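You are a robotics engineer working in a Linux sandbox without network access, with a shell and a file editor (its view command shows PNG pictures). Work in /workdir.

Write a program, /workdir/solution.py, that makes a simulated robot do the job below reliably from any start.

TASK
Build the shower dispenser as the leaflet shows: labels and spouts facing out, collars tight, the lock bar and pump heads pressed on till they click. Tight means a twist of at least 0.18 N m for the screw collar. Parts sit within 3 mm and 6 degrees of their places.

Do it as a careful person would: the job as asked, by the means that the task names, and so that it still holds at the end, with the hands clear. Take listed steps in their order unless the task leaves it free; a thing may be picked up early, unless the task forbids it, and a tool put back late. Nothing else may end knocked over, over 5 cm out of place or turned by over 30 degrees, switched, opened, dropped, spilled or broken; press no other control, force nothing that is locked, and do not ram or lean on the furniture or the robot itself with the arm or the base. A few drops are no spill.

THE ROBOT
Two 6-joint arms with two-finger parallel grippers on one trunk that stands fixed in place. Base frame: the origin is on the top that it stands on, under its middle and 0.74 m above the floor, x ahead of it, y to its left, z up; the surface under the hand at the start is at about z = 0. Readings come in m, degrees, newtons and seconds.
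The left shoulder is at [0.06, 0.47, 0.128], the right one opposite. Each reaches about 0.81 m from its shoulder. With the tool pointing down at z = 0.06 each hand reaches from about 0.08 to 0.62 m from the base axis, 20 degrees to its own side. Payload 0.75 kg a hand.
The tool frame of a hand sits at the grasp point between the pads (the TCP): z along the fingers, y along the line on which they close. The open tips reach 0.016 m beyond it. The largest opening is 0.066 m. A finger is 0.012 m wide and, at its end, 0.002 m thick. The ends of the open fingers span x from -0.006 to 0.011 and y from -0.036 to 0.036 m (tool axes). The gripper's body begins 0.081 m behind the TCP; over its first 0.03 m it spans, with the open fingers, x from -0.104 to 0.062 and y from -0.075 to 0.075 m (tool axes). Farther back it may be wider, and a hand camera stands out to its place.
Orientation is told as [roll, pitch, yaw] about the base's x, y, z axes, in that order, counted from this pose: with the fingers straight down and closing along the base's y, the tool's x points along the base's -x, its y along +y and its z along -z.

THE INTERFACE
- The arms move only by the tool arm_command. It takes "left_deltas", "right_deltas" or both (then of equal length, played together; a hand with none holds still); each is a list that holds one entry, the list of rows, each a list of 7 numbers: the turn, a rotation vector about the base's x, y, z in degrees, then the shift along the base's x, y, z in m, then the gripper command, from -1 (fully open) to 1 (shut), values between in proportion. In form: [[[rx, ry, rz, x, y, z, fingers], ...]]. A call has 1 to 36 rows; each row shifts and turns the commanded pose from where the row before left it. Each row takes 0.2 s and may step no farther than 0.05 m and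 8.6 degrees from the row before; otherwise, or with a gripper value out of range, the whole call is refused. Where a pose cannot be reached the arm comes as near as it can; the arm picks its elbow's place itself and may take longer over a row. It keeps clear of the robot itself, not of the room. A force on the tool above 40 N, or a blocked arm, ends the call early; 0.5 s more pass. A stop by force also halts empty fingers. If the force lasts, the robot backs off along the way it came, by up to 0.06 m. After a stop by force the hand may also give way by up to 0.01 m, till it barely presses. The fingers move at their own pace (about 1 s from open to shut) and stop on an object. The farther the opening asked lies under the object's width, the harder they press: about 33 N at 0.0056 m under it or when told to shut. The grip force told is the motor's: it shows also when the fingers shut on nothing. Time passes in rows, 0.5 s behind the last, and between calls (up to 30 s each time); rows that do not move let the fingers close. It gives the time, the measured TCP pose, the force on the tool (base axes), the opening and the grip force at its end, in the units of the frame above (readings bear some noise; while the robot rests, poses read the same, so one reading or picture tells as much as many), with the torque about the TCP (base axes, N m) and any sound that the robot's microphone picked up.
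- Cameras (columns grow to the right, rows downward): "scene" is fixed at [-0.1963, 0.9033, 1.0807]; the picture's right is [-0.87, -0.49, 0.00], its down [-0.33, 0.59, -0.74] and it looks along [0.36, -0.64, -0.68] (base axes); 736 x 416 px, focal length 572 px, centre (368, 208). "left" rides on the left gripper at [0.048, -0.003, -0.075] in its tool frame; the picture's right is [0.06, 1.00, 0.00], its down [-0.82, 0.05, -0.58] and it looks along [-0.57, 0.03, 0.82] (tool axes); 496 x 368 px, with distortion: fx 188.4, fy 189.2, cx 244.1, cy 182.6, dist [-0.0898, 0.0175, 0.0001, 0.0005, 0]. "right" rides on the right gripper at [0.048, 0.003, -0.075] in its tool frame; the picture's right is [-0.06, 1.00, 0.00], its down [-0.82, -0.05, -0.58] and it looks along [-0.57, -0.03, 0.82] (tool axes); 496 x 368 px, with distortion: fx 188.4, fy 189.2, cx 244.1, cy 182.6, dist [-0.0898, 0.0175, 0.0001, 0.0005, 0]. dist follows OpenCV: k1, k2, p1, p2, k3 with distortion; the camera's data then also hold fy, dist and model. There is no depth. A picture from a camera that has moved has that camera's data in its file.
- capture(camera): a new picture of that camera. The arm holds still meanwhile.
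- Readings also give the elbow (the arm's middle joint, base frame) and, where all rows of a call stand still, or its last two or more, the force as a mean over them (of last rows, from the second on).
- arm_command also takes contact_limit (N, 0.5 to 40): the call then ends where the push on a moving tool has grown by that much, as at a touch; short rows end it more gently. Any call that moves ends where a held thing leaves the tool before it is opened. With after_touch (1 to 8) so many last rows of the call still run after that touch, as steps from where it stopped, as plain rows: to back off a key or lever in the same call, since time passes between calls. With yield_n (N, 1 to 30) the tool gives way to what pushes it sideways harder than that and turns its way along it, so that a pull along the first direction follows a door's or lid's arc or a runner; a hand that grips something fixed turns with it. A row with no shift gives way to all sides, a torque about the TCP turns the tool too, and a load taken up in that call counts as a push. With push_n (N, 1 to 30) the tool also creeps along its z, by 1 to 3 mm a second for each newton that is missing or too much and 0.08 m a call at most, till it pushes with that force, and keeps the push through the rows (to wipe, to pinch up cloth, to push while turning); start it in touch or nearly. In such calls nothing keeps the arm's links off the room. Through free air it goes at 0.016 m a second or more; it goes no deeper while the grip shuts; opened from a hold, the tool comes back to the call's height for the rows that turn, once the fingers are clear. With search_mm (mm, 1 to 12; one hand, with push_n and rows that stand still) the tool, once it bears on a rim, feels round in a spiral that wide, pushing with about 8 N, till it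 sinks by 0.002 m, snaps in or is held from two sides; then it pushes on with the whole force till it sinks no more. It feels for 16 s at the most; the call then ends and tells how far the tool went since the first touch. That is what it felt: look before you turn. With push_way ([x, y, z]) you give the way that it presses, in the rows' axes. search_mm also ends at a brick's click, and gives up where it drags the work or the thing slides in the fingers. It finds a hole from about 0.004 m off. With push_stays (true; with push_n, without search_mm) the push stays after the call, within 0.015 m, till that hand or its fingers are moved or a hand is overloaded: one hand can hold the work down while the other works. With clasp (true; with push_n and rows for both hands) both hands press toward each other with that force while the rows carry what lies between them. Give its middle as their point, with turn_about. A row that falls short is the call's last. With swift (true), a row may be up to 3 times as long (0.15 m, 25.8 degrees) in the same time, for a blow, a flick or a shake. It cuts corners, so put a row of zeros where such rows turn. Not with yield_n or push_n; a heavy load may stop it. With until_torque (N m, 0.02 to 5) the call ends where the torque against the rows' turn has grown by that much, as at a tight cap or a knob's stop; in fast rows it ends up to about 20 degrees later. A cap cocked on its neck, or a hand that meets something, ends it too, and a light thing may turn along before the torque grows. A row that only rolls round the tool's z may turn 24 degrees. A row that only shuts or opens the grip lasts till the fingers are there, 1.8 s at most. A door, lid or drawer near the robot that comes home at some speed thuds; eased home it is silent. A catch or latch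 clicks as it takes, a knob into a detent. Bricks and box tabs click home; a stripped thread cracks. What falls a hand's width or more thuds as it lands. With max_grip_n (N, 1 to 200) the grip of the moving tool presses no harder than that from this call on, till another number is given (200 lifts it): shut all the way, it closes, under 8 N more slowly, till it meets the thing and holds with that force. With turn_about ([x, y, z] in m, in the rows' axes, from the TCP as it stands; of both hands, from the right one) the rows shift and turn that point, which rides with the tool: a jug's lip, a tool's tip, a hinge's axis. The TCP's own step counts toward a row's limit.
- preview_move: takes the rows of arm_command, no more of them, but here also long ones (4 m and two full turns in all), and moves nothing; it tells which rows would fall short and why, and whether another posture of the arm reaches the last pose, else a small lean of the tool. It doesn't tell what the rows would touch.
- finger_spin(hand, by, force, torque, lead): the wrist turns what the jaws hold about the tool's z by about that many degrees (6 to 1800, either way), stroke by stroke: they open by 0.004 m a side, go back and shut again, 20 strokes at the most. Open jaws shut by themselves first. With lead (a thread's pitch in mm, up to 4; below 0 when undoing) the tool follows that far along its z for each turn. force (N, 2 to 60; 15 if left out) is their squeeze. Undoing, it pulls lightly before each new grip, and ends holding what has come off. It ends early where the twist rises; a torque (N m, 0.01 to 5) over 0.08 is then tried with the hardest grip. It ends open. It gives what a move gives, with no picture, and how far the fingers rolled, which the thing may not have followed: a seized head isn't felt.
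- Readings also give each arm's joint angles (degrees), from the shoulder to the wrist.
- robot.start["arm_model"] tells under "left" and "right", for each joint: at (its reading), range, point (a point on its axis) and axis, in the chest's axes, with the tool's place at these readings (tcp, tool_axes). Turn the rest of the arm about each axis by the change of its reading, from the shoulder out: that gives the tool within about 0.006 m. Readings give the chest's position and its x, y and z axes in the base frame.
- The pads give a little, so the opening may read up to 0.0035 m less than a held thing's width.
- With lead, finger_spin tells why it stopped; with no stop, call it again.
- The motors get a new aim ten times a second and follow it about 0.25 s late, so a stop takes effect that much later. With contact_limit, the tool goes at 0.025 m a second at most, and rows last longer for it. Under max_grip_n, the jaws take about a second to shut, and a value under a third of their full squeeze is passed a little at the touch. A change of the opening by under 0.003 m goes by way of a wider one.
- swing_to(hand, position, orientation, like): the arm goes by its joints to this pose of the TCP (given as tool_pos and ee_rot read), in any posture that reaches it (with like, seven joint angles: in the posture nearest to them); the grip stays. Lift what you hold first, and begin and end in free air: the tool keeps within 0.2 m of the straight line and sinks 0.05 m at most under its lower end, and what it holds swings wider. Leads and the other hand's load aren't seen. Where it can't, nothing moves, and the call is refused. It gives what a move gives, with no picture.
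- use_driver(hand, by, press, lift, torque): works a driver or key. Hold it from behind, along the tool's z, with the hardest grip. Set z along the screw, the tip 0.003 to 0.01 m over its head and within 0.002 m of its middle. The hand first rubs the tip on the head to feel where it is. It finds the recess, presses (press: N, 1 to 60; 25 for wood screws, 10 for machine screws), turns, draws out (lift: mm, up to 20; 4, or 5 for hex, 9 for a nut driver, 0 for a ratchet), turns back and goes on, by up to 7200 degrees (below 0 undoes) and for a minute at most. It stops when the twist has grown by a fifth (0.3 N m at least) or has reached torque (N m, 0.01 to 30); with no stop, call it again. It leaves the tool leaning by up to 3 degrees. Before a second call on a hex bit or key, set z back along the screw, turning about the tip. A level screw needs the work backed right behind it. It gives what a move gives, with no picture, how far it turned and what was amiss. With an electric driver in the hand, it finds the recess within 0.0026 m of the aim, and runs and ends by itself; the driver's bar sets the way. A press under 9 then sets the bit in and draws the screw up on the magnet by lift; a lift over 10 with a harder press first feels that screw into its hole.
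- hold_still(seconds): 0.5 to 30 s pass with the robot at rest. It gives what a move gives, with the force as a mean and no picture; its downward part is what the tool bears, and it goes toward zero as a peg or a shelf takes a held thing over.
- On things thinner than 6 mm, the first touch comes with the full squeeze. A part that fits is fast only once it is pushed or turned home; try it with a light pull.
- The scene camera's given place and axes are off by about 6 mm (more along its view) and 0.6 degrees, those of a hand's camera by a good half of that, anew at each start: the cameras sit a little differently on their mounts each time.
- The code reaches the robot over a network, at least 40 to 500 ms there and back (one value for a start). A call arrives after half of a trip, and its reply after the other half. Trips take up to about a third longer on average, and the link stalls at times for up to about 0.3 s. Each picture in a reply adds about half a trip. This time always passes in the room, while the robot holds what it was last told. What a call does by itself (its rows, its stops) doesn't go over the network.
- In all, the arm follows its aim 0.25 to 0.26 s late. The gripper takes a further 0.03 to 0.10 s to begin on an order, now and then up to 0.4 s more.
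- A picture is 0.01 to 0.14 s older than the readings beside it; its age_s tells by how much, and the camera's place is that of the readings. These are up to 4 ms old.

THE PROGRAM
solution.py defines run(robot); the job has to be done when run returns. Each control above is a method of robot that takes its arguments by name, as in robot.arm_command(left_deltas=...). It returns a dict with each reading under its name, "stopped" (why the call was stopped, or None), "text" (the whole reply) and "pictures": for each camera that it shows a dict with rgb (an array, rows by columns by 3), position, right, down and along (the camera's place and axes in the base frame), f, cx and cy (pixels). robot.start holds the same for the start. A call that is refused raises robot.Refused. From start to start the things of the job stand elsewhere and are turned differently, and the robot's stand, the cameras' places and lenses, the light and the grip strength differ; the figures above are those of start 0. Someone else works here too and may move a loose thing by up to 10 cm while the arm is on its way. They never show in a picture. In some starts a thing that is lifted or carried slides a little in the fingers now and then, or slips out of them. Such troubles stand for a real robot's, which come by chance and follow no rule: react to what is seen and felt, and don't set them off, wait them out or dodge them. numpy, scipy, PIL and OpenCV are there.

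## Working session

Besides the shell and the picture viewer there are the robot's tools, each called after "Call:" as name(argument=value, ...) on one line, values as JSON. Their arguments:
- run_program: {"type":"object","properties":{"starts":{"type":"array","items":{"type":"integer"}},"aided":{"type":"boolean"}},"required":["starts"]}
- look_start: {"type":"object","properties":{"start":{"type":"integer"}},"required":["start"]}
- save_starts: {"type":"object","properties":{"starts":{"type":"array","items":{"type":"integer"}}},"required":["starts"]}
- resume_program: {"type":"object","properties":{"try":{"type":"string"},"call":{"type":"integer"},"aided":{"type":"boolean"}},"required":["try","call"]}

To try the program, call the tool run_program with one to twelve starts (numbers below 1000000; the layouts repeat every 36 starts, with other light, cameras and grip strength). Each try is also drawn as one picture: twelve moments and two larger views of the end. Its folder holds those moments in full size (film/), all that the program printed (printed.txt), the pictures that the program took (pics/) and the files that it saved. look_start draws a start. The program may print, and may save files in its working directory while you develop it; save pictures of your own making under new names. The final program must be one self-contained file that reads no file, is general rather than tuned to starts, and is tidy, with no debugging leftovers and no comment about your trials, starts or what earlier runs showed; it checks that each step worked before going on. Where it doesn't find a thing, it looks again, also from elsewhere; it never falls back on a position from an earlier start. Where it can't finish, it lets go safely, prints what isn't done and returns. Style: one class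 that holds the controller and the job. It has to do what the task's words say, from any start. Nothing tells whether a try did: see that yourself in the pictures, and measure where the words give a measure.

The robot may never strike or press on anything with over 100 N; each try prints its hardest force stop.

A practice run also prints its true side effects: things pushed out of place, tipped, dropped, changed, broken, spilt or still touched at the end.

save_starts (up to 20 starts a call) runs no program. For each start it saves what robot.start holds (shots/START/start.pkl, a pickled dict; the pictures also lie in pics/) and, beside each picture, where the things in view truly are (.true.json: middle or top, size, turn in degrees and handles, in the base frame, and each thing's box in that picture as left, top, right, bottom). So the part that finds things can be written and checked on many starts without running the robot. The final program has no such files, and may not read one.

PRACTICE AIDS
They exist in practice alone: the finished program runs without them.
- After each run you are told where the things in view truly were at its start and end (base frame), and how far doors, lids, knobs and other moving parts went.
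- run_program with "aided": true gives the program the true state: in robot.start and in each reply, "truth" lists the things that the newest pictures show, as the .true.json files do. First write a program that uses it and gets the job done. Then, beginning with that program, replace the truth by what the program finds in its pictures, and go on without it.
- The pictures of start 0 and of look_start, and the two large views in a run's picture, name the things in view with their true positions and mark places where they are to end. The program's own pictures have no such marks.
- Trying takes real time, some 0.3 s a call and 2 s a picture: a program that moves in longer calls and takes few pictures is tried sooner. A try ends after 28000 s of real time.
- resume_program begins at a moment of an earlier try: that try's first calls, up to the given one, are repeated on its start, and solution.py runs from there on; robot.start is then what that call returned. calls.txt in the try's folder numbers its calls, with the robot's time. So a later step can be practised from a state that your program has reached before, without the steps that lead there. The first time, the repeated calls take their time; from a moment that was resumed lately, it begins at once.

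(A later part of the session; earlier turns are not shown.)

View /workdir/v/m0.png

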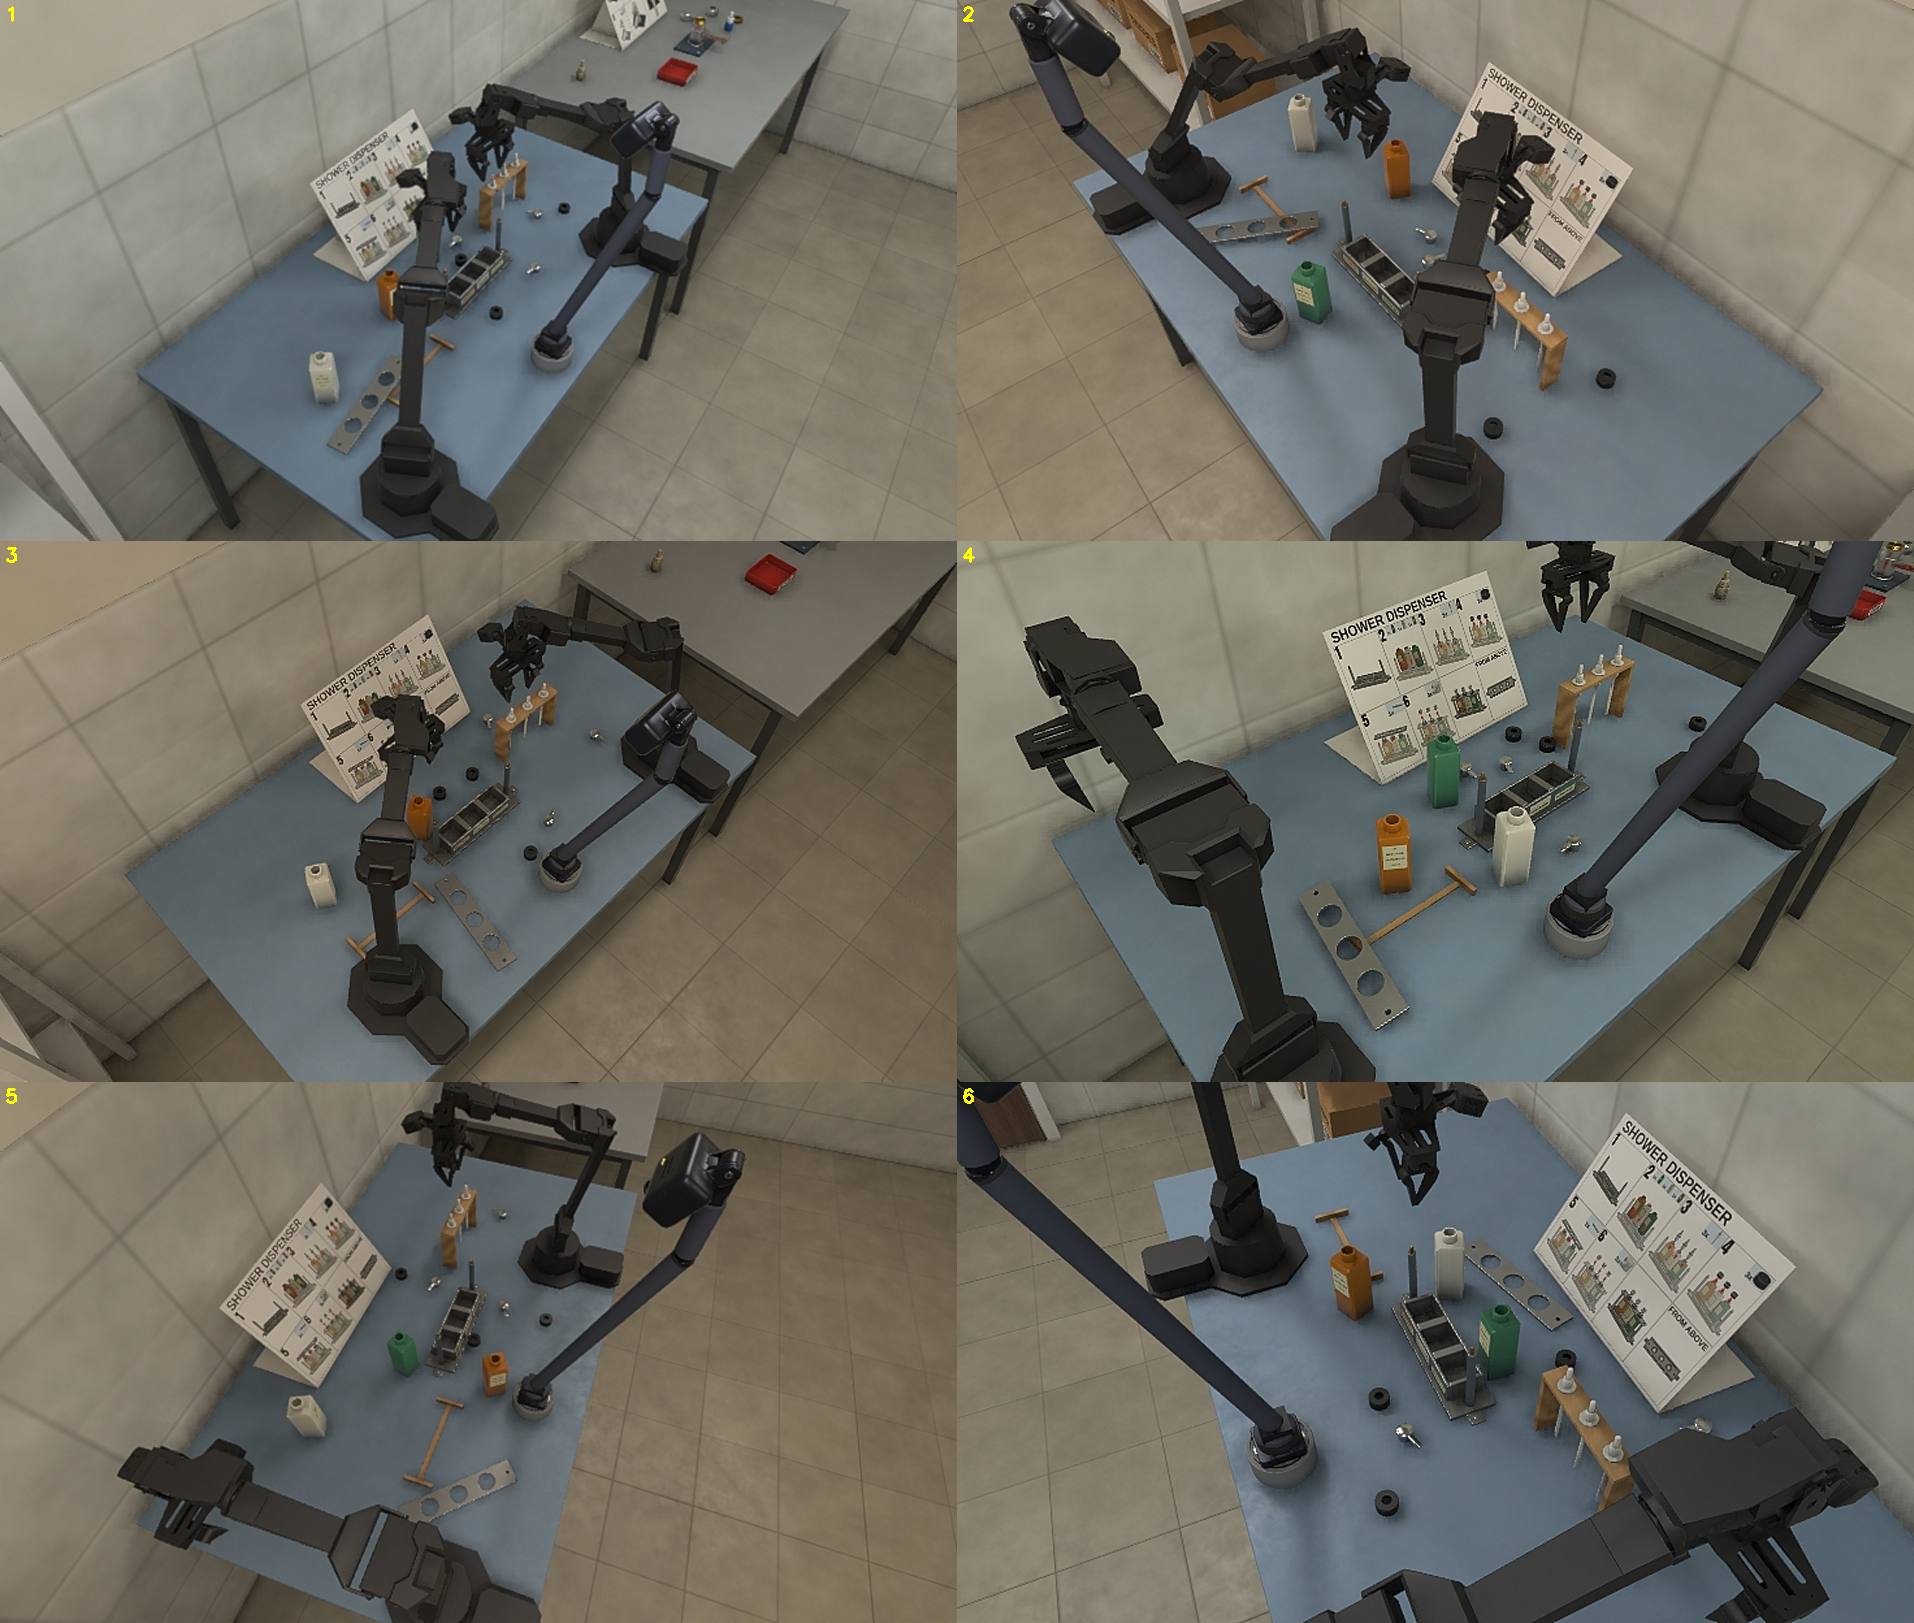

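View /workdir/v/m1.png

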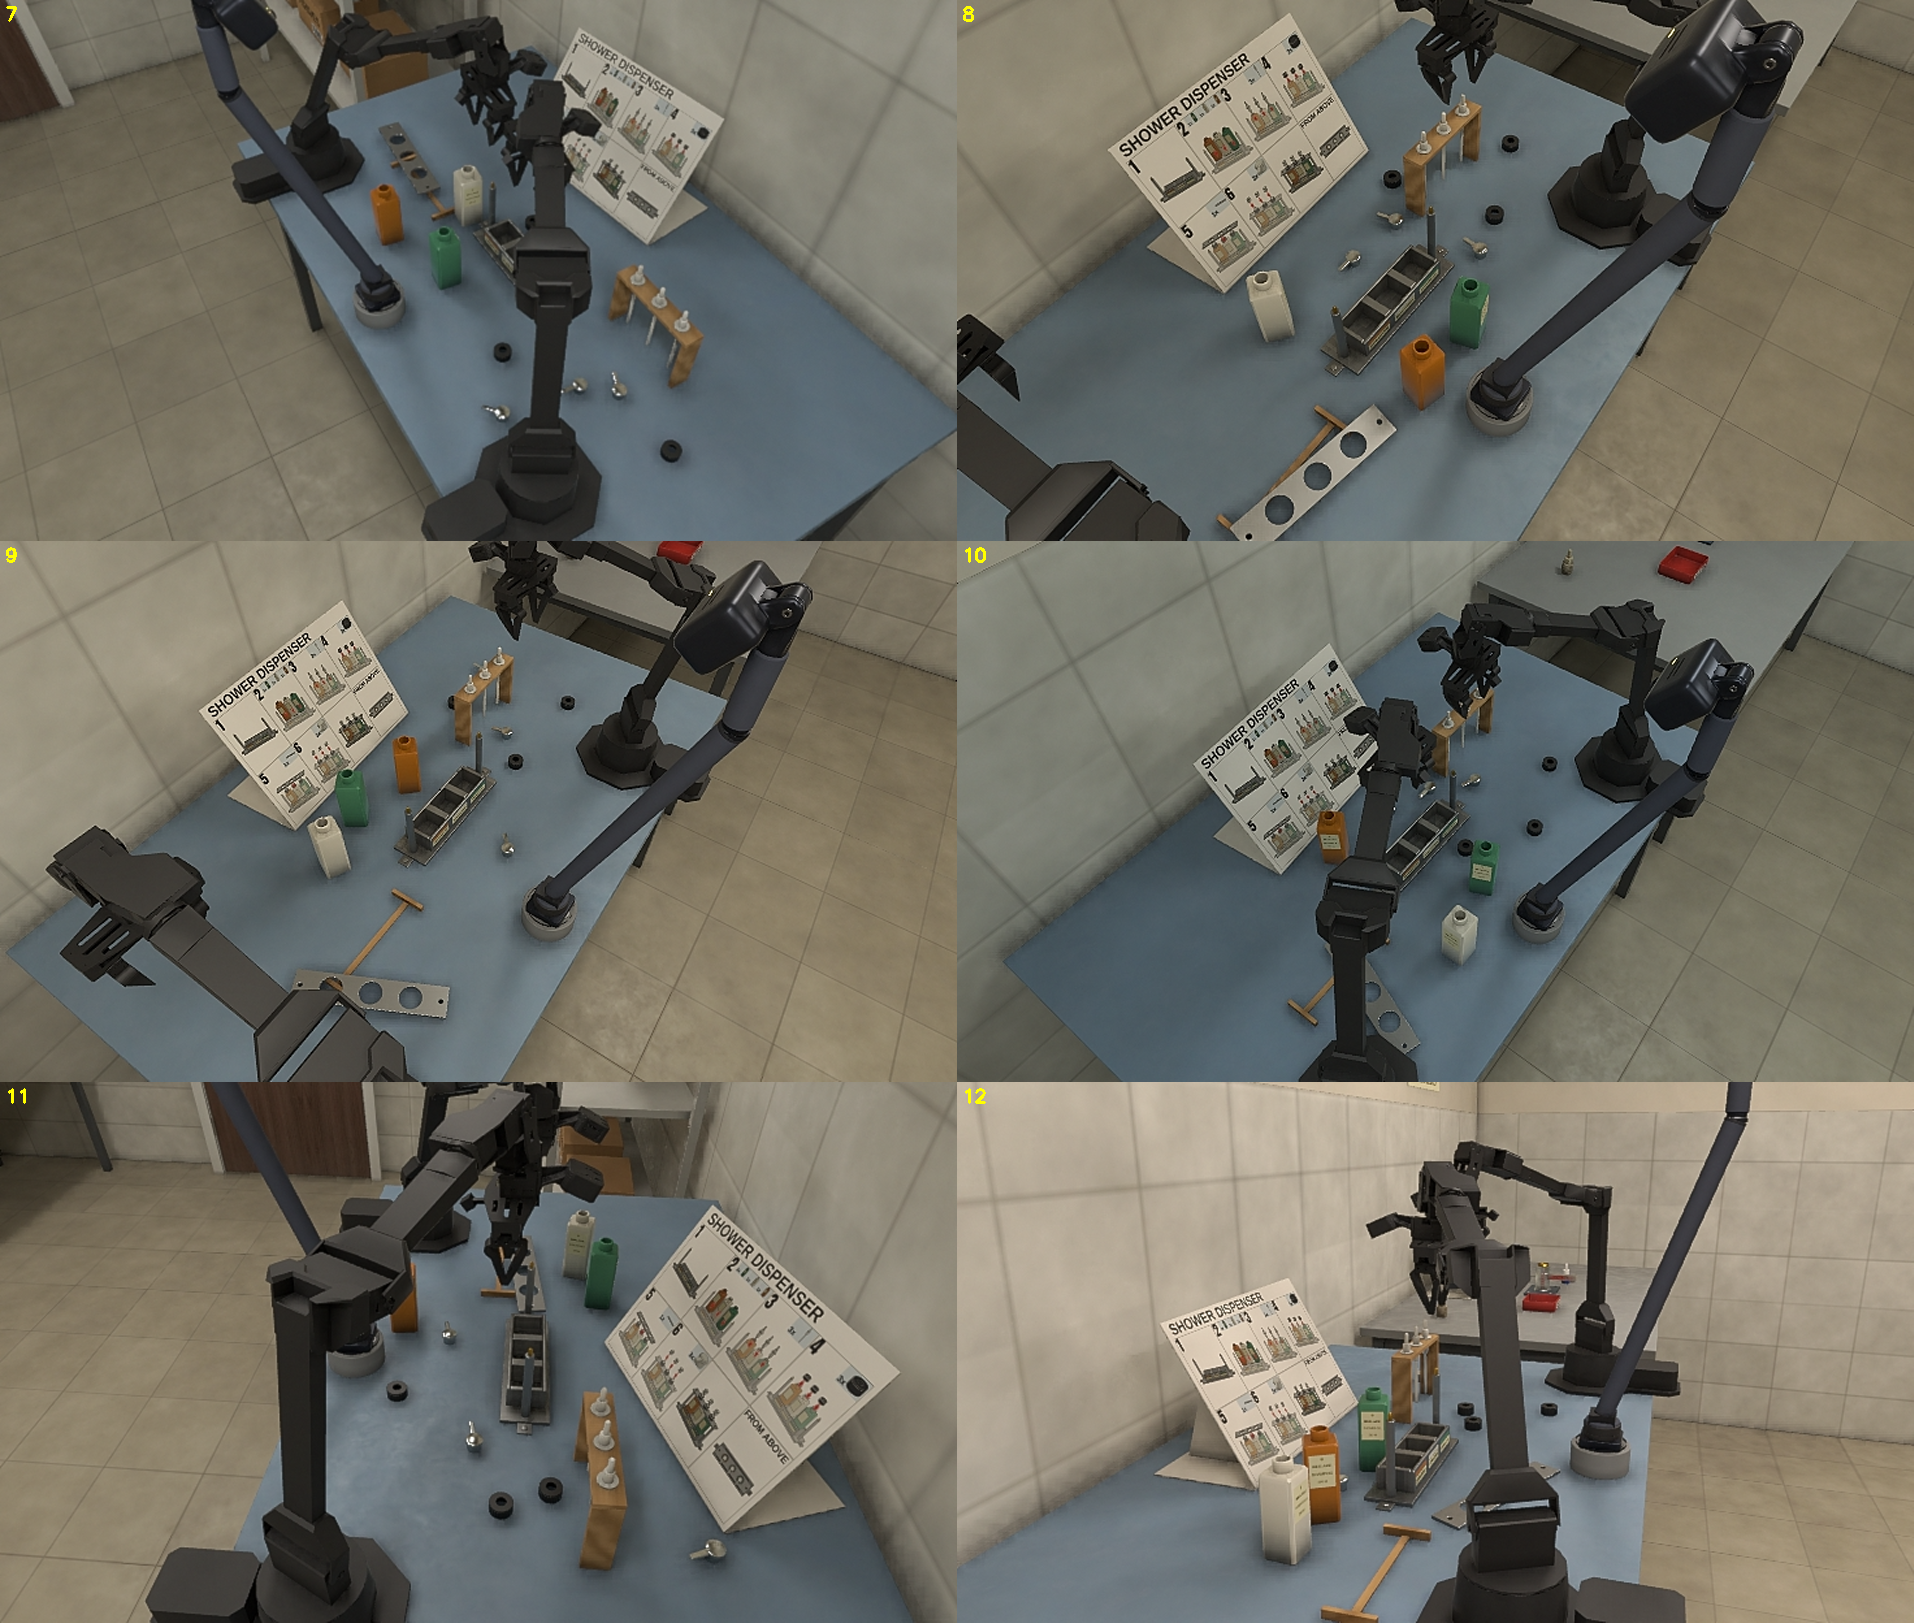

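```bash
cd /workdir; python3 - <<'E'
import json,pickle
for s in range(20,36):
    t=json.load(open(f'shots/{s}/pics/000_scene.true.json'))
    d=pickle.load(open(f'shots/{s}/start.pkl','rb'))
    print(s,'cam',d['pictures']['scene']['position'].round(2),d['pictures']['scene']['f'],d['pictures']['left']['f'],d['left_tool_pos'],d['right_tool_pos'])
    print('   ',' '.join(f"{x['name'].split()[0][:2]}{x['name'].split()[-1][:1]}({x['centre'][0]:.2f},{x['centre'][1]:.2f}"+(f",{x['centre'][2]},y{x['yaw']:.0f},t{x['tilt']}" if x['name']=='lock bar' else (f",t{x['tilt']}" if x['tilt'] else ''))+")" for x in sorted(t['things'],key=lambda x:x['name'])))
E
cat > solution.py <<'E'
import time, numpy as np
def run(robot):
    print([a for a in dir(robot) if not a.startswith('_')])
    t=time.time()
    r=robot.arm_command(left_deltas=[[[0,0,0,0,0,0.01,-1]]*3])
    print(time.time()-t, r.keys(), list(r['pictures'].keys()));print(r['text'])
    print(r.get('truth'))
    t=time.time()
    r=robot.capture(camera='left')
    print(time.time()-t, r.keys(), list(r['pictures'].keys()));print(r['text'])
    t=time.time()
    r=robot.hold_still(seconds=0.5)
    print(time.time()-t, list(r['pictures'].keys()));print(r['text'])
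    t=time.time()
    r=robot.preview_move(left_deltas=[[[0,0,170,0,0,0.0,-1],[0,0,0,0,-0.5,0,-1]]])
    print(time.time()-t, r.keys());print(r['text'])
    t=time.time()
    r=robot.arm_command(right_deltas=[[[0,0,0,0,0,0.01,-1]]*3],left_deltas=[[[0,0,0,0,0,0.01,-1]]*3])
    print(time.time()-t, list(r['pictures'].keys()));print(r['text'])
    import sys,os; print(sys.version, os.getcwd(), os.listdir('.'))
E
```

```text
20 cam [-0.61  0.97  0.99] 571.5 188.4 [0.2878, 0.2061, 0.2902] [0.2819, -0.0628, 0.2895]
    dip(0.40,-0.23) dip(0.40,-0.29) dip(0.40,-0.35) grb(0.39,0.37) lel(0.66,-0.04) lob(0.23,0.42,0.017,y-91,t0) orb(0.35,0.29) puh(0.41,-0.02) puh(0.09,-0.04) puh(0.57,-0.37) scc(0.40,0.08) scc(0.17,-0.34) scc(0.49,-0.21) whb(0.44,0.24)
21 cam [-0.36  0.52  0.79] 513.6 188.4 [0.2856, 0.2082, 0.2915] [0.2828, -0.0588, 0.2896]
    dip(0.34,-0.18) dip(0.34,-0.24) dip(0.34,-0.30) grb(0.28,0.37) lel(0.59,0.05) lob(0.38,0.27,0.003,y97,t0) orb(0.08,0.07) puh(0.10,-0.16) puh(0.17,0.00) puh(0.02,-0.30) scc(0.40,0.06) scc(0.41,-0.26) scc(0.25,-0.37) whb(0.12,0.27)
22 cam [-0.28 -0.45  0.98] 386.4 188.4 [0.2999, 0.1868, 0.2908] [0.3008, -0.4698, 0.3252]
    dip(0.40,-0.13) dip(0.40,-0.19) dip(0.40,-0.25) grb(0.44,0.14) lel(0.64,0.17) lob(0.17,0.30,0.013,y-175,t15) orb(0.30,0.63) puh(0.19,0.20) puh(0.06,-0.24) puh(0.04,-0.11) scc(0.17,-0.28) scc(0.23,-0.06) scc(0.36,-0.37) whb(0.45,0.37)
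23 cam [-0.11  0.46  1.08] 396.1 188.4 [0.3005, 0.4699, 0.3253] [0.3491, -0.4636, 0.3257]
    dip(0.34,-0.38) dip(0.34,-0.44) dip(0.34,-0.50) grb(0.34,-0.11) lob(0.16,0.24,0.012,y7,t12) orb(0.27,0.09) puh(0.29,-0.43) puh(0.38,-0.59) puh(0.33,-0.24) scc(0.17,-0.39) scc(0.47,-0.52) scc(0.41,-0.32) whb(0.11,0.12)
24 cam [-0.26  0.95  1.47] 571.5 188.4 [0.3359, 0.1095, 0.2897] [0.266, -0.1122, 0.2903]
    dip(0.40,-0.13) dip(0.40,-0.19) dip(0.40,-0.25) grb(0.38,0.24) lel(0.59,0.21) lob(0.17,0.04,0.003,y-99,t0) orb(0.33,0.41) puh(0.42,0.07) puh(0.53,-0.16) puh(0.05,-0.10) scc(0.26,-0.31) scc(0.50,-0.05) scc(0.33,-0.14) whb(0.20,0.40)
25 cam [-0.46 -0.6   1.29] 571.5 188.4 [0.3922, 0.3992, 0.2905] [0.3006, -0.4698, 0.3251]
    dip(0.34,-0.18) dip(0.34,-0.24) dip(0.34,-0.30) grb(0.29,0.30) lob(0.38,0.44,0.003,y-170,t0) orb(0.01,0.29) puh(0.17,0.11) puh(0.17,-0.19) puh(0.17,-0.06) scc(0.07,0.06) scc(0.40,-0.15) scc(0.41,-0.36) whb(0.38,0.26)
26 cam [-0.21 -0.5   1.19] 571.5 188.4 [0.3039, 0.2877, 0.2913] [0.2822, -0.0606, 0.2897]
    dip(0.40,-0.13) dip(0.40,-0.19) dip(0.40,-0.25) grb(0.50,0.54) lel(0.64,0.02) lob(0.09,0.21,0.003,y93,t0) orb(0.41,0.38) puh(0.45,0.04) puh(0.43,0.16) puh(0.32,-0.15) scc(0.49,-0.08) scc(0.17,-0.01) scc(0.25,-0.27) whb(0.33,0.43)
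27 cam [-0.26 -1.1   0.85] 571.5 188.4 [0.2844, 0.0473, 0.2895] [0.2874, -0.2051, 0.2913]
    dip(0.40,-0.33) dip(0.40,-0.39) dip(0.40,-0.45) grb(0.40,-0.01) lel(0.61,-0.11) lob(0.17,0.19,0.011,y-28,t5) orb(0.40,0.34) puh(0.21,-0.53) puh(0.24,-0.34) puh(0.39,-0.09) scc(0.44,-0.14) scc(0.20,-0.14) scc(0.30,-0.41) whb(0.28,0.39)
28 cam [-0.12  0.67  0.94] 506.6 188.4 [0.3965, 0.4696, 0.2867] [0.2896, -0.2026, 0.2908]
    dip(0.40,-0.23) dip(0.40,-0.29) dip(0.40,-0.35) grb(0.43,0.05) lob(0.40,0.20,0.01,y-4,t3) orb(0.06,0.20) puh(0.33,-0.34) puh(0.22,-0.09) scc(0.24,-0.20) scc(0.43,-0.11) scc(0.46,-0.05) whb(0.11,0.08)
29 cam [-0.65  1.03  1.25] 571.5 188.4 [0.281, 0.2147, 0.291] [0.3007, -0.4698, 0.3248]
    dip(0.40,-0.13) dip(0.40,-0.19) dip(0.40,-0.25) grb(0.47,0.09) lel(0.65,0.11) lob(0.36,0.30,0.011,y163,t4) orb(0.11,0.15) puh(0.52,-0.17) puh(0.50,-0.01) puh(0.34,-0.14) scc(0.12,0.04) scc(0.47,-0.27) scc(0.12,-0.08) whb(0.43,0.42)
30 cam [-0.38 -1.12  1.28] 571.5 188.4 [0.3288, 0.2582, 0.2909] [0.2849, -0.0497, 0.2897]
    dip(0.40,-0.13) dip(0.40,-0.19) dip(0.40,-0.25) grb(0.35,0.40) lel(0.62,0.04) lob(0.12,0.20,0.003,y111,t0) orb(0.38,0.51) puh(0.13,-0.26) puh(0.20,-0.09) puh(0.15,-0.02) scc(0.40,0.02) scc(0.33,-0.21) scc(0.38,-0.34) whb(0.45,0.24)
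31 cam [-0.22  0.55  1.21] 533.9 188.4 [0.2743, 0.0893, 0.2897] [0.3091, -0.1706, 0.2906]
    dip(0.34,-0.23) dip(0.34,-0.29) dip(0.34,-0.35) grb(0.08,0.30) lel(0.58,0.02) lob(0.15,0.19,0.011,y-172,t18) orb(0.38,0.26) puh(0.40,-0.21) puh(0.56,-0.28) puh(0.26,-0.32) scc(0.44,-0.10) scc(0.15,0.10) scc(0.11,-0.20) whb(0.36,0.02)
32 cam [-0.27  0.76  1.24] 487.7 188.4 [0.2619, 0.1222, 0.3206] [0.2792, -0.0736, 0.2897]
    dip(0.40,-0.23) dip(0.40,-0.29) dip(0.40,-0.35) grb(0.40,0.01) lel(0.64,-0.01) lob(0.26,0.43,0.011,y121,t17) orb(0.45,0.16) puh(0.23,-0.43) puh(0.20,-0.28) puh(0.40,-0.11) scc(0.23,0.08) scc(0.49,-0.07) scc(0.16,0.04) whb(0.51,0.41)
33 cam [-0.37 -1.19  1.37] 571.5 188.4 [0.2794, 0.0709, 0.2901] [0.3124, -0.1652, 0.2909]
    dip(0.40,-0.23) dip(0.40,-0.29) dip(0.40,-0.35) grb(0.15,-0.04) lel(0.65,-0.04) lob(0.29,0.50,0.003,y-8,t0) orb(0.45,-0.05) puh(0.20,-0.11) puh(0.23,-0.46) puh(0.37,-0.49) scc(0.19,0.06) scc(0.39,0.04) scc(0.43,-0.41) whb(0.13,0.35)
34 cam [-0.42  0.71  1.56] 571.5 188.4 [0.2778, 0.077, 0.2898] [0.2939, -0.1955, 0.291]
    dip(0.40,-0.23) dip(0.40,-0.29) dip(0.40,-0.35) grb(0.45,0.38) lel(0.64,0.11) lob(0.13,0.21,0.005,y-144,t1) orb(0.15,0.05) puh(0.22,-0.25) puh(0.19,-0.16) puh(0.19,-0.02) scc(0.47,-0.09) scc(0.25,-0.33) scc(0.15,-0.32) whb(0.48,0.18)
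35 cam [ 0.01 -0.    1.18] 516.5 188.4 [0.2656, 0.1138, 0.2903] [0.28, -0.0721, 0.2896]
    dip(0.40,-0.23) dip(0.40,-0.29) dip(0.40,-0.35) grb(0.42,0.11) lel(0.64,0.08) lob(0.43,0.47,0.003,y-97,t0) orb(0.17,0.30) puh(0.54,-0.21) puh(0.47,-0.05) puh(0.36,0.03) scc(0.28,-0.32) scc(0.16,-0.31) scc(0.31,-0.20) whb(0.14,0.16)
```

Call:
run_program(starts=[0], aided=true)

```text
start 0: the program ran to its end; ended at 4 s after 5 calls; force stops 0; side effects: none; picture: runs/004_start0/film.png
truly, at the start (base frame, m): orange dispenser bottle middle [0.428, 0.224, 0.071], turned -115.0 degrees; dip tube pump middle [0.345, -0.08, 0.094], turned -90.0 degrees; white dispenser bottle middle [0.392, 0.439, 0.071], turned -28.0 degrees; dip tube pump middle [0.345, -0.14, 0.094], turned -90.0 degrees; green dispenser bottle middle [0.112, 0.225, 0.071], turned 33.0 degrees; dip tube pump middle [0.345, -0.2, 0.094], turned -90.0 degrees; screw collar middle [0.284, -0.206, 0.009], turned -160.0 degrees; screw collar middle [0.402, 0.085, 0.009], turned -13.0 degrees; pump head middle [0.425, -0.091, 0.011], turned 150.0 degrees; screw collar middle [0.126, 0.13, 0.009], turned 116.0 degrees; pump head middle [0.059, 0.1, 0.011], turned -74.0 degrees; lock bar middle [0.295, 0.335, 0.012], turned -12.0 degrees; leaflet middle [0.595, 0.179, 0.133], turned -87.0 degrees
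truly, at the end (base frame, m): orange dispenser bottle middle [0.428, 0.224, 0.071], turned -115.0 degrees; dip tube pump middle [0.345, -0.08, 0.094], turned -90.0 degrees; white dispenser bottle middle [0.392, 0.439, 0.071], turned -28.0 degrees; dip tube pump middle [0.345, -0.14, 0.094], turned -90.0 degrees; green dispenser bottle middle [0.112, 0.225, 0.071], turned 33.0 degrees; dip tube pump middle [0.345, -0.2, 0.094], turned -90.0 degrees; screw collar middle [0.284, -0.206, 0.009], turned -160.0 degrees; screw collar middle [0.402, 0.085, 0.009], turned -13.0 degrees; pump head middle [0.425, -0.091, 0.011], turned 150.0 degrees; screw collar middle [0.126, 0.13, 0.009], turned 116.0 degrees; pump head middle [0.059, 0.1, 0.011], turned -74.0 degrees; lock bar middle [0.295, 0.335, 0.012], turned -12.0 degrees; leaflet middle [0.595, 0.179, 0.133], turned -87.0 degrees
 {'name': 'pump head', 'centre': [0.059, 0.1, 0.011], 'size': [0.026, 0.051, 0.021], 'yaw': -74.0, 'tilt': 0, 'foot_top_z': [0.0, 0.021]}, {'name': 'lock bar', 'centre': [0.295, 0.335, 0.012], 'size': [0.264, 0.054, 0.006], 'yaw': -12.0, 'tilt': 5, 'foot_top_z': [0.0, 0.023]}, {'name': 'leaflet', 'centre': [0.595, 0.179, 0.133], 'size': [0.42, 0.193, 0.265], 'yaw': -87.0, 'tilt': 0, 'foot_top_z': [0.0, 0.265]}]
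1.413177251815796 dict_keys(['stopped', 'text', 'taken', 'truth', 'pictures']) ['left']
taken
1.0731735229492188 []
clock: 2.5
left_tool_pos: [0.3131, 0.1624, 0.3222]
left_ee_rot: [0.4, 0.5, -0.2]
left_force: [-3.8, 5.5, -5.9]
left_mean force: [-4.37, 5.33, -4.88]
left_torque: [-0.08, -0.1, 0.02]
left_opening: 0.0665
left_grip_force: 0.1
left_joint angles: [50.5, 12.5, 0.0, 55.2, 0.1, 113.0, 50.3]
left_elbow: [0.1399, 0.3745, 0.4077]
right_tool_pos: [0.2738, -0.0902, 0.2899]
right_ee_rot: [-0.8, 0.4, 0.4]
right_force: [-0.7, -2.0, -1.3]
right_mean force: [-0.89, -1.67, -1.61]
right_torque: [0.1, 0.0, 0.0]
right_opening: 0.066
right_grip_force: 0.0
right_joint angles: [60.6, 19.3, 0.0, 51.6, 0.0, 110.0, 60.2]
right_elbow: [0.1361, -0.3342, 0.3877]
chest position: [0.0001, -0.0001, 0.128]
chest axes: [[1.0, 0.0, 0.0], [0.0, 1.0, 0.0], [0.0, 0.0, 1.0]]
0.39426589012145996 dict_keys(['stopped', 'text', 'left hand would fall short', 'truth', 'pictures'])
left hand would fall short: row 1, 2 (row 1: joint 6 at its end (1 is at the shoulder); short by 0.002 m and 45.0 degrees; no clear posture reaches the last pose from here)
1.5186395645141602 []
clock: 3.9
left_tool_pos: [0.3146, 0.1604, 0.3513]
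left_ee_rot: [0.5, 0.5, -0.2]
left_force: [-5.5, 5.1, -6.4]
left_torque: [-0.03, -0.13, 0.02]
left_opening: 0.0665
left_grip_force: 0.1
left_joint angles: [50.5, 17.3, 0.0, 41.8, 0.1, 121.6, 50.3]
left_elbow: [0.1523, 0.3583, 0.3965]
right_tool_pos: [0.2736, -0.0908, 0.3213]
right_ee_rot: [-0.7, 0.4, 0.4]
right_force: [-5.1, -8.0, -6.9]
right_torque: [0.17, -0.01, 0.02]
right_opening: 0.066
right_grip_force: 0.1
right_joint angles: [60.6, 23.2, 0.0, 38.8, 0.0, 118.8, 60.2]
right_elbow: [0.1477, -0.3208, 0.3796]
left joints allow a turn about the tool's z of: [220.0, -120.0]
right joints allow a turn about the tool's z of: [110.0, -230.0]
chest position: [0.0001, -0.0001, 0.128]
chest axes: [[1.0, 0.0, 0.0], [0.0, 1.0, 0.0], [0.0, 0.0, 1.0]]
3.13.15 (main, Aug  5 2026, 12:25:43) [GCC 15.3.0] /workdir/runs/004_start0 ['.link', 'solution.py', 'printed.txt', 'pics']
```

```bash
cd /workdir; cut -c1-400 runs/004_start0/printed.txt | head -40; cat runs/004_start0/calls.txt | cut -c1-200; ls -R runs/004_start0; pip list 2>/dev/null | head -50; which gcc g++
```

```text
['Refused', 'start']
1.2511000633239746 dict_keys(['stopped', 'text', 'clock', 'left_tool_pos', 'left_ee_rot', 'left_force', 'left_torque', 'left_opening', 'left_grip_force', 'left_joint angles', 'left_elbow', 'right_tool_pos', 'right_ee_rot', 'right_force', 'right_torque', 'right_opening', 'right_grip_force', 'right_joint angles', 'right_elbow', "left joints allow a turn about the tool's z of", 'chest position', 'che
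clock: 1.2
left_tool_pos: [0.313, 0.1625, 0.322]
left_ee_rot: [0.4, 0.5, -0.2]
left_force: [-4.8, 4.4, -4.7]
left_torque: [-0.08, -0.16, 0.03]
left_opening: 0.0665
left_grip_force: 0.1
left_joint angles: [50.5, 12.5, 0.0, 55.3, 0.1, 112.9, 50.3]
left_elbow: [0.1399, 0.3745, 0.4077]
right_tool_pos: [0.2738, -0.0902, 0.2898]
right_ee_rot: [-0.8, 0.5, 0.4]
right_force: [0.2, -1.2, -1.6]
right_torque: [0.12, -0.04, -0.02]
right_opening: 0.066
right_grip_force: 0.0
right_joint angles: [60.6, 19.3, 0.0, 51.6, 0.0, 110.0, 60.2]
right_elbow: [0.1361, -0.3342, 0.3877]
left joints allow a turn about the tool's z of: [220.0, -120.0]
chest position: [0.0001, -0.0001, 0.128]
chest axes: [[1.0, 0.0, 0.0], [0.0, 1.0, 0.0], [0.0, 0.0, 1.0]]
[{'name': 'orange dispenser bottle', 'centre': [0.428, 0.224, 0.071], 'size': [0.05, 0.05, 0.141], 'yaw': -115.0, 'tilt': 0, 'foot_top_z': [0.0, 0.141]}, {'name': 'dip tube pump', 'centre': [0.345, -0.08, 0.094], 'size': [0.026, 0.026, 0.165], 'yaw': -90.0, 'tilt': 0, 'foot_top_z': [0.011, 0.176]}, {'name': 'white dispenser bottle', 'centre': [0.392, 0.439, 0.071], 'size': [0.05, 0.05, 0.141], 'ya
1.413177251815796 dict_keys(['stopped', 'text', 'taken', 'truth', 'pictures']) ['left']
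taken
1.0731735229492188 []
clock: 2.5
left_tool_pos: [0.3131, 0.1624, 0.3222]
left_ee_rot: [0.4, 0.5, -0.2]
left_force: [-3.8, 5.5, -5.9]
left_mean force: [-4.37, 5.33, -4.88]
left_torque: [-0.08, -0.1, 0.02]
left_opening: 0.0665
left_grip_force: 0.1
left_joint angles: [50.5, 12.5, 0.0, 55.2, 0.1, 113.0, 50.3]
left_elbow: [0.1399, 0.3745, 0.4077]
right_tool_pos: [0.2738, -0.0902, 0.2899]
right_ee_rot: [-0.8, 0.4, 0.4]
right_force: [-0.7, -2.0, -1.3]
right_mean force: [-0.89, -1.67, -1.61]
1 1.2 s arm_command
2 1.4 s capture
3 2.5 s hold_still
4 2.7 s preview_move
5 3.9 s arm_command
runs/004_start0:
calls.txt
film
film.png
pics
printed.txt
solution.py

runs/004_start0/film:
00_0s.png
01_0s.png
02_0s.png
03_0s.png
04_0s.png
05_0s.png
06_4s.png
07_4s.png
08_4s.png
09_4s.png
10_4s.png
11_4s.png

runs/004_start0/pics:
000_left.json
000_left.png
000_right.json
000_right.png
000_scene.json
000_scene.png
002_left.json
002_left.pngwhich: no gcc in (/usr/local/sbin:/usr/local/bin:/usr/sbin:/usr/bin:/sbin:/bin)
which: no g++ in (/usr/local/sbin:/usr/local/bin:/usr/sbin:/usr/bin:/sbin:/bin)
```

```bash
cd /workdir; mkdir -p dev; cat > dev/base.py <<'E'
import numpy as np, cv2, pickle, time, math
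from scipy.spatial.transform import Rotation as Rot
R0=np.diag([-1.,1.,-1.])
def rv(v): return cv2.Rodrigues(np.asarray(v,float))[0]
def logr(R): return Rot.from_matrix(R).as_rotvec()
def Rx(a): return rv([a,0,0])
def Ry(a): return rv([0,a,0])
def Rz(a): return rv([0,0,a])
def T(R,p):
    M=np.eye(4);M[:3,:3]=R;M[:3,3]=p;return M
def inv(M): return T(M[:3,:3].T,-M[:3,:3].T@M[:3,3])
def rpy(a): return Rot.from_euler('xyz',a,degrees=True).as_matrix()@R0
def pose_of(r,h): return T(rpy(r[h+'_ee_rot']),r[h+'_tool_pos'])
def pose(p,yaw=0,tilt=0,az=0):
    a=np.radians(az)
    return T(rv(np.radians(tilt)*np.array([np.sin(a),-np.cos(a),0]))@Rz(np.radians(yaw))@R0,p)
class Ex:
    def __init__(s,robot):
        s.robot=robot; s.r=robot.start; s.cmd={h:pose_of(s.r,h) for h in('left','right')}; s.grip={'left':-1,'right':-1}; s.log=[]; s.n=0
    def rows(s,h,M,v=0.035,w=8):
        A=s.cmd[h]; d=M[:3,3]-A[:3,3]; r=np.degrees(logr(M[:3,:3]@A[:3,:3].T))
        n=max(1,int(np.ceil(max(np.linalg.norm(d)/v,np.linalg.norm(r)/w))))
        s.cmd[h]=M
        return [[*(r/n).tolist(),*(d/n).tolist(),s.grip[h]]]*n
    def go(s,h,*Ms,v=0.035,w=8,**kw):
        rows=sum([s.rows(h,M,v,w) for M in Ms],[])
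        for i in range(0,len(rows),36):
            s.n+=1
            s.r=s.robot.arm_command(**{h+'_deltas':[rows[i:i+36]]},**kw)
        s.show(h)
        return s.r
    def show(s,h):
        P=pose_of(s.r,h);C=s.cmd[h]
        print(s.n,h,'cmd',C[:3,3].round(4),'err mm',((P[:3,3]-C[:3,3])*1e3).round(1),'deg',np.degrees(logr(P[:3,:3]@C[:3,:3].T)).round(1),'F',s.r[h+'_force'],'q',s.r[h+'_joint angles'],'op',s.r[h+'_opening'],s.r['stopped'])
    def snap(s,h):
        s.n+=1
        c=s.robot.capture(camera=h)
        p=c['pictures'][h]
        s.log.append(dict(n=s.n,cam=h,pic=p,r={k:v for k,v in s.r.items() if k not in('pictures','text','scene','left','right')},truth=c.get('truth'),cmd=dict(s.cmd)))
        return p
    def save(s): pickle.dump(s.log,open('log.pkl','wb'))
E
cat > dev/ex1.py <<'E'
def run(robot):
    e=Ex(robot)
    e.go('right',pose([0.28,-0.42,0.30]))
    h='left'
    for p,yaw,tilt,az in [
      ([0.30,0.15,0.30],0,0,0),([0.27,0.15,0.21],0,0,0),([0.27,0.22,0.21],0,0,0),([0.27,0.08,0.21],0,0,0),
      ([0.22,0.15,0.21],0,0,0),([0.32,0.15,0.21],0,0,0),([0.27,0.15,0.21],-45,0,0),([0.27,0.15,0.21],-90,0,0),
      ([0.27,0.15,0.21],-135,0,0),([0.27,0.15,0.21],-180,0,0),([0.27,0.15,0.21],-90,0,0),([0.27,0.15,0.21],0,0,0),
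      ([0.27,0.15,0.21],45,0,0),([0.27,0.15,0.21],90,0,0),([0.27,0.15,0.21],0,0,0),([0.27,0.15,0.22],-55,25,-55),([0.27,0.08,0.22],-55,45,-55),
      ([0.27,0.15,0.22],0,25,0),([0.27,0.15,0.22],0,25,180),([0.27,0.15,0.22],0,25,90),([0.27,0.15,0.30],0,0,0),([0.40,0.25,0.30],0,0,0),([0.40,0.35,0.28],0,0,0),
      ([0.30,0.35,0.25],0,0,0),([0.20,0.20,0.28],0,0,0),([0.27,0.0,0.22],0,0,0),([0.428,0.224,0.19],0,0,0),([0.428,0.224,0.19],-25,0,0),([0.33,0.33,0.2],-90,0,0),([0.30,0.40,0.30],0,0,0)]:
        e.go(h,pose(p,yaw,tilt,az)); e.snap(h)
    h='right'
    for p,yaw,tilt,az in [
      ([0.28,-0.2,0.30],0,0,0),([0.345,-0.14,0.22],0,0,0),([0.345,-0.2,0.22],90,0,0),([0.27,-0.02,0.22],0,0,0),([0.27,-0.02,0.22],60,0,0),([0.27,0.05,0.24],60,25,65),
      ([0.27,0.15,0.24],70,45,70),([0.27,0.15,0.24],160,45,70),([0.27,0.05,0.24],70,25,70),([0.425,-0.091,0.22],0,0,0),([0.22,-0.22,0.24],0,0,0),([0.20,-0.2,0.12],0,0,0),([0.20,-0.2,0.12],0,25,0),([0.22,-0.22,0.24],0,0,0)]:
        e.go(h,pose(p,yaw,tilt,az)); e.snap(h)
    e.snap('scene')
    e.save()
E
cat dev/base.py dev/ex1.py > solution.py
```

```text
(no output)
```

Call:
run_program(starts=[0], aided=true)

```text
start 0: the program ran to its end; ended at 98 s after 90 calls; force stops 0; side effects: none; picture: runs/005_start0/film.png
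truly, at the start (base frame, m): orange dispenser bottle middle [0.428, 0.224, 0.071], turned -115.0 degrees; dip tube pump middle [0.345, -0.08, 0.094], turned -90.0 degrees; white dispenser bottle middle [0.392, 0.439, 0.071], turned -28.0 degrees; dip tube pump middle [0.345, -0.14, 0.094], turned -90.0 degrees; green dispenser bottle middle [0.112, 0.225, 0.071], turned 33.0 degrees; dip tube pump middle [0.345, -0.2, 0.094], turned -90.0 degrees; screw collar middle [0.284, -0.206, 0.009], turned -160.0 degrees; screw collar middle [0.402, 0.085, 0.009], turned -13.0 degrees; pump head middle [0.425, -0.091, 0.011], turned 150.0 degrees; screw collar middle [0.126, 0.13, 0.009], turned 116.0 degrees; pump head middle [0.059, 0.1, 0.011], turned -74.0 degrees; lock bar middle [0.295, 0.335, 0.012], turned -12.0 degrees; leaflet middle [0.595, 0.179, 0.133], turned -87.0 degrees
truly, at the end (base frame, m): orange dispenser bottle middle [0.428, 0.224, 0.071], turned -115.0 degrees; dip tube pump middle [0.345, -0.08, 0.094], turned -90.0 degrees; white dispenser bottle middle [0.392, 0.439, 0.071], turned -28.0 degrees; dip tube pump middle [0.345, -0.14, 0.094], turned -90.0 degrees; dip tube pump middle [0.345, -0.2, 0.094], turned -90.0 degrees; screw collar middle [0.284, -0.206, 0.009], turned -160.0 degrees; screw collar middle [0.402, 0.085, 0.009], turned -13.0 degrees; pump head middle [0.425, -0.091, 0.011], turned 150.0 degrees; screw collar middle [0.126, 0.13, 0.009], turned 116.0 degrees; pump head middle [0.059, 0.1, 0.011], turned -74.0 degrees; lock bar middle [0.295, 0.335, 0.012], turned -12.0 degrees; leaflet middle [0.595, 0.179, 0.133], turned -87.0 degrees
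.6] op 0.0665 None
58 left cmd [0.33 0.33 0.2 ] err mm [-0.1  0.  -0.4] deg [-0.1  2.1  0.1] F [4.8, -3.6, 1.6] q [26.7, -8.9, 0.0, 105.5, 1.0, 85.3, -63.3] op 0.0665 None
60 left cmd [0.3 0.4 0.3] err mm [ 0.1 -1.1 -2.2] deg [-0.4  0.8 -0.3] F [0.9, -0.5, -3.6] q [16.0, -18.7, 0.0, 96.0, 0.6, 103.5, 15.9] op 0.0665 None
62 right cmd [ 0.28 -0.2   0.3 ] err mm [-0.9 -2.6  1.3] deg [0.5 0.2 0.1] F [-3.8, -4.5, -5.5] q [50.4, -1.1, 0.0, 77.3, 0.5, 103.6, 50.3] op 0.066 None
64 right cmd [ 0.345 -0.14   0.22 ] err mm [-4.3 -3.5  1.6] deg [ 0.1  0.5 -0. ] F [-4.5, -5.5, -2.8] q [49.1, 14.3, 0.0, 72.3, 0.5, 93.6, 49.1] op 0.066 None
66 right cmd [ 0.345 -0.2    0.22 ] err mm [-0.9  1.  -2.6] deg [-0.6  2.1  0.1] F [5.9, 5.2, 2.4] q [43.1, 7.7, 0.0, 82.3, 1.0, 92.0, -47.0] op 0.066 None
68 right cmd [ 0.27 -0.02  0.22] err mm [-2.  -4.1 -0.8] deg [0.2 0.1 0.3] F [-3.8, -9.0, -4.3] q [64.9, 28.9, 0.0, 50.1, 0.2, 100.9, 64.6] op 0.066 None
70 right cmd [ 0.27 -0.02  0.22] err mm [-2.  -2.2  0.3] deg [-0.2  1.  -0.2] F [-3.7, -9.1, -3.4] q [64.7, 30.2, 0.0, 47.8, 0.9, 102.7, 5.1] op 0.066 None
72 right cmd [0.27 0.05 0.24] err mm [  0.7  -0.5 -13.3] deg [-1.3  1.6  0.5] F [2.7, 7.5, 1.9] q [68.0, 26.0, 0.0, 56.6, -0.2, 74.3, 7.6] op 0.066 None
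74 right cmd [0.27 0.15 0.24] err mm [ 0.9 -5.3 -6. ] deg [-1.2  1.1  0.2] F [-3.5, -10.4, -4.1] q [71.1, 33.2, 0.0, 50.6, -0.1, 52.7, 1.1] op 0.066 None
76 right cmd [0.27 0.15 0.24] err mm [ 0.9 -3.7 -5.1] deg [-2.   1.5 -0.1] F [-1.2, -5.6, -1.4] q [71.2, 34.5, 0.0, 47.7, -0.5, 55.2, -88.3] op 0.066 None
78 right cmd [0.27 0.05 0.24] err mm [ -0.2   3.3 -11.6] deg [-1.   1.   0.7] F [3.4, 10.8, 2.2] q [67.5, 26.3, 0.0, 55.9, 1.9, 74.1, -3.2] op 0.066 None
80 right cmd [ 0.425 -0.091  0.22 ] err mm [-0.7 -2.9 -0.7] deg [0.1 0.  0.1] F [-8.8, -8.7, -4.5] q [45.9, 41.1, 0.0, 28.6, 0.1, 110.3, 45.8] op 0.066 None
82 right cmd [ 0.22 -0.22  0.24] err mm [0.1 1.9 2.3] deg [ 0.3 -0.3  0.1] F [3.2, 3.4, 2.4] q [57.6, -11.7, 0.0, 100.2, 0.0, 91.1, 57.5] op 0.066 None
84 right cmd [ 0.2  -0.2   0.12] err mm [-0.3 -1.   9.1] deg [ 0.7 -0.5  0. ] F [-0.1, 1.3, 2.6] q [62.7, -7.6, 0.0, 118.1, -0.1, 68.8, 62.7] op 0.066 None
86 right cmd [ 0.2  -0.2   0.12] err mm [-0.8 -1.8  2.2] deg [-0.   0.1  0.1] F [1.3, 5.4, -0.6] q [78.4, -10.6, 0.0, 126.4, -27.8, 61.9, 91.1] op 0.066 None
88 right cmd [ 0.22 -0.22  0.24] err mm [-2.2 -2.8  2.5] deg [ 0.5 -0.5  0.1] F [-2.2, -4.2, -3.6] q [57.5, -12.9, 0.0, 101.2, -0.1, 91.0, 57.4] op 0.066 None
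```

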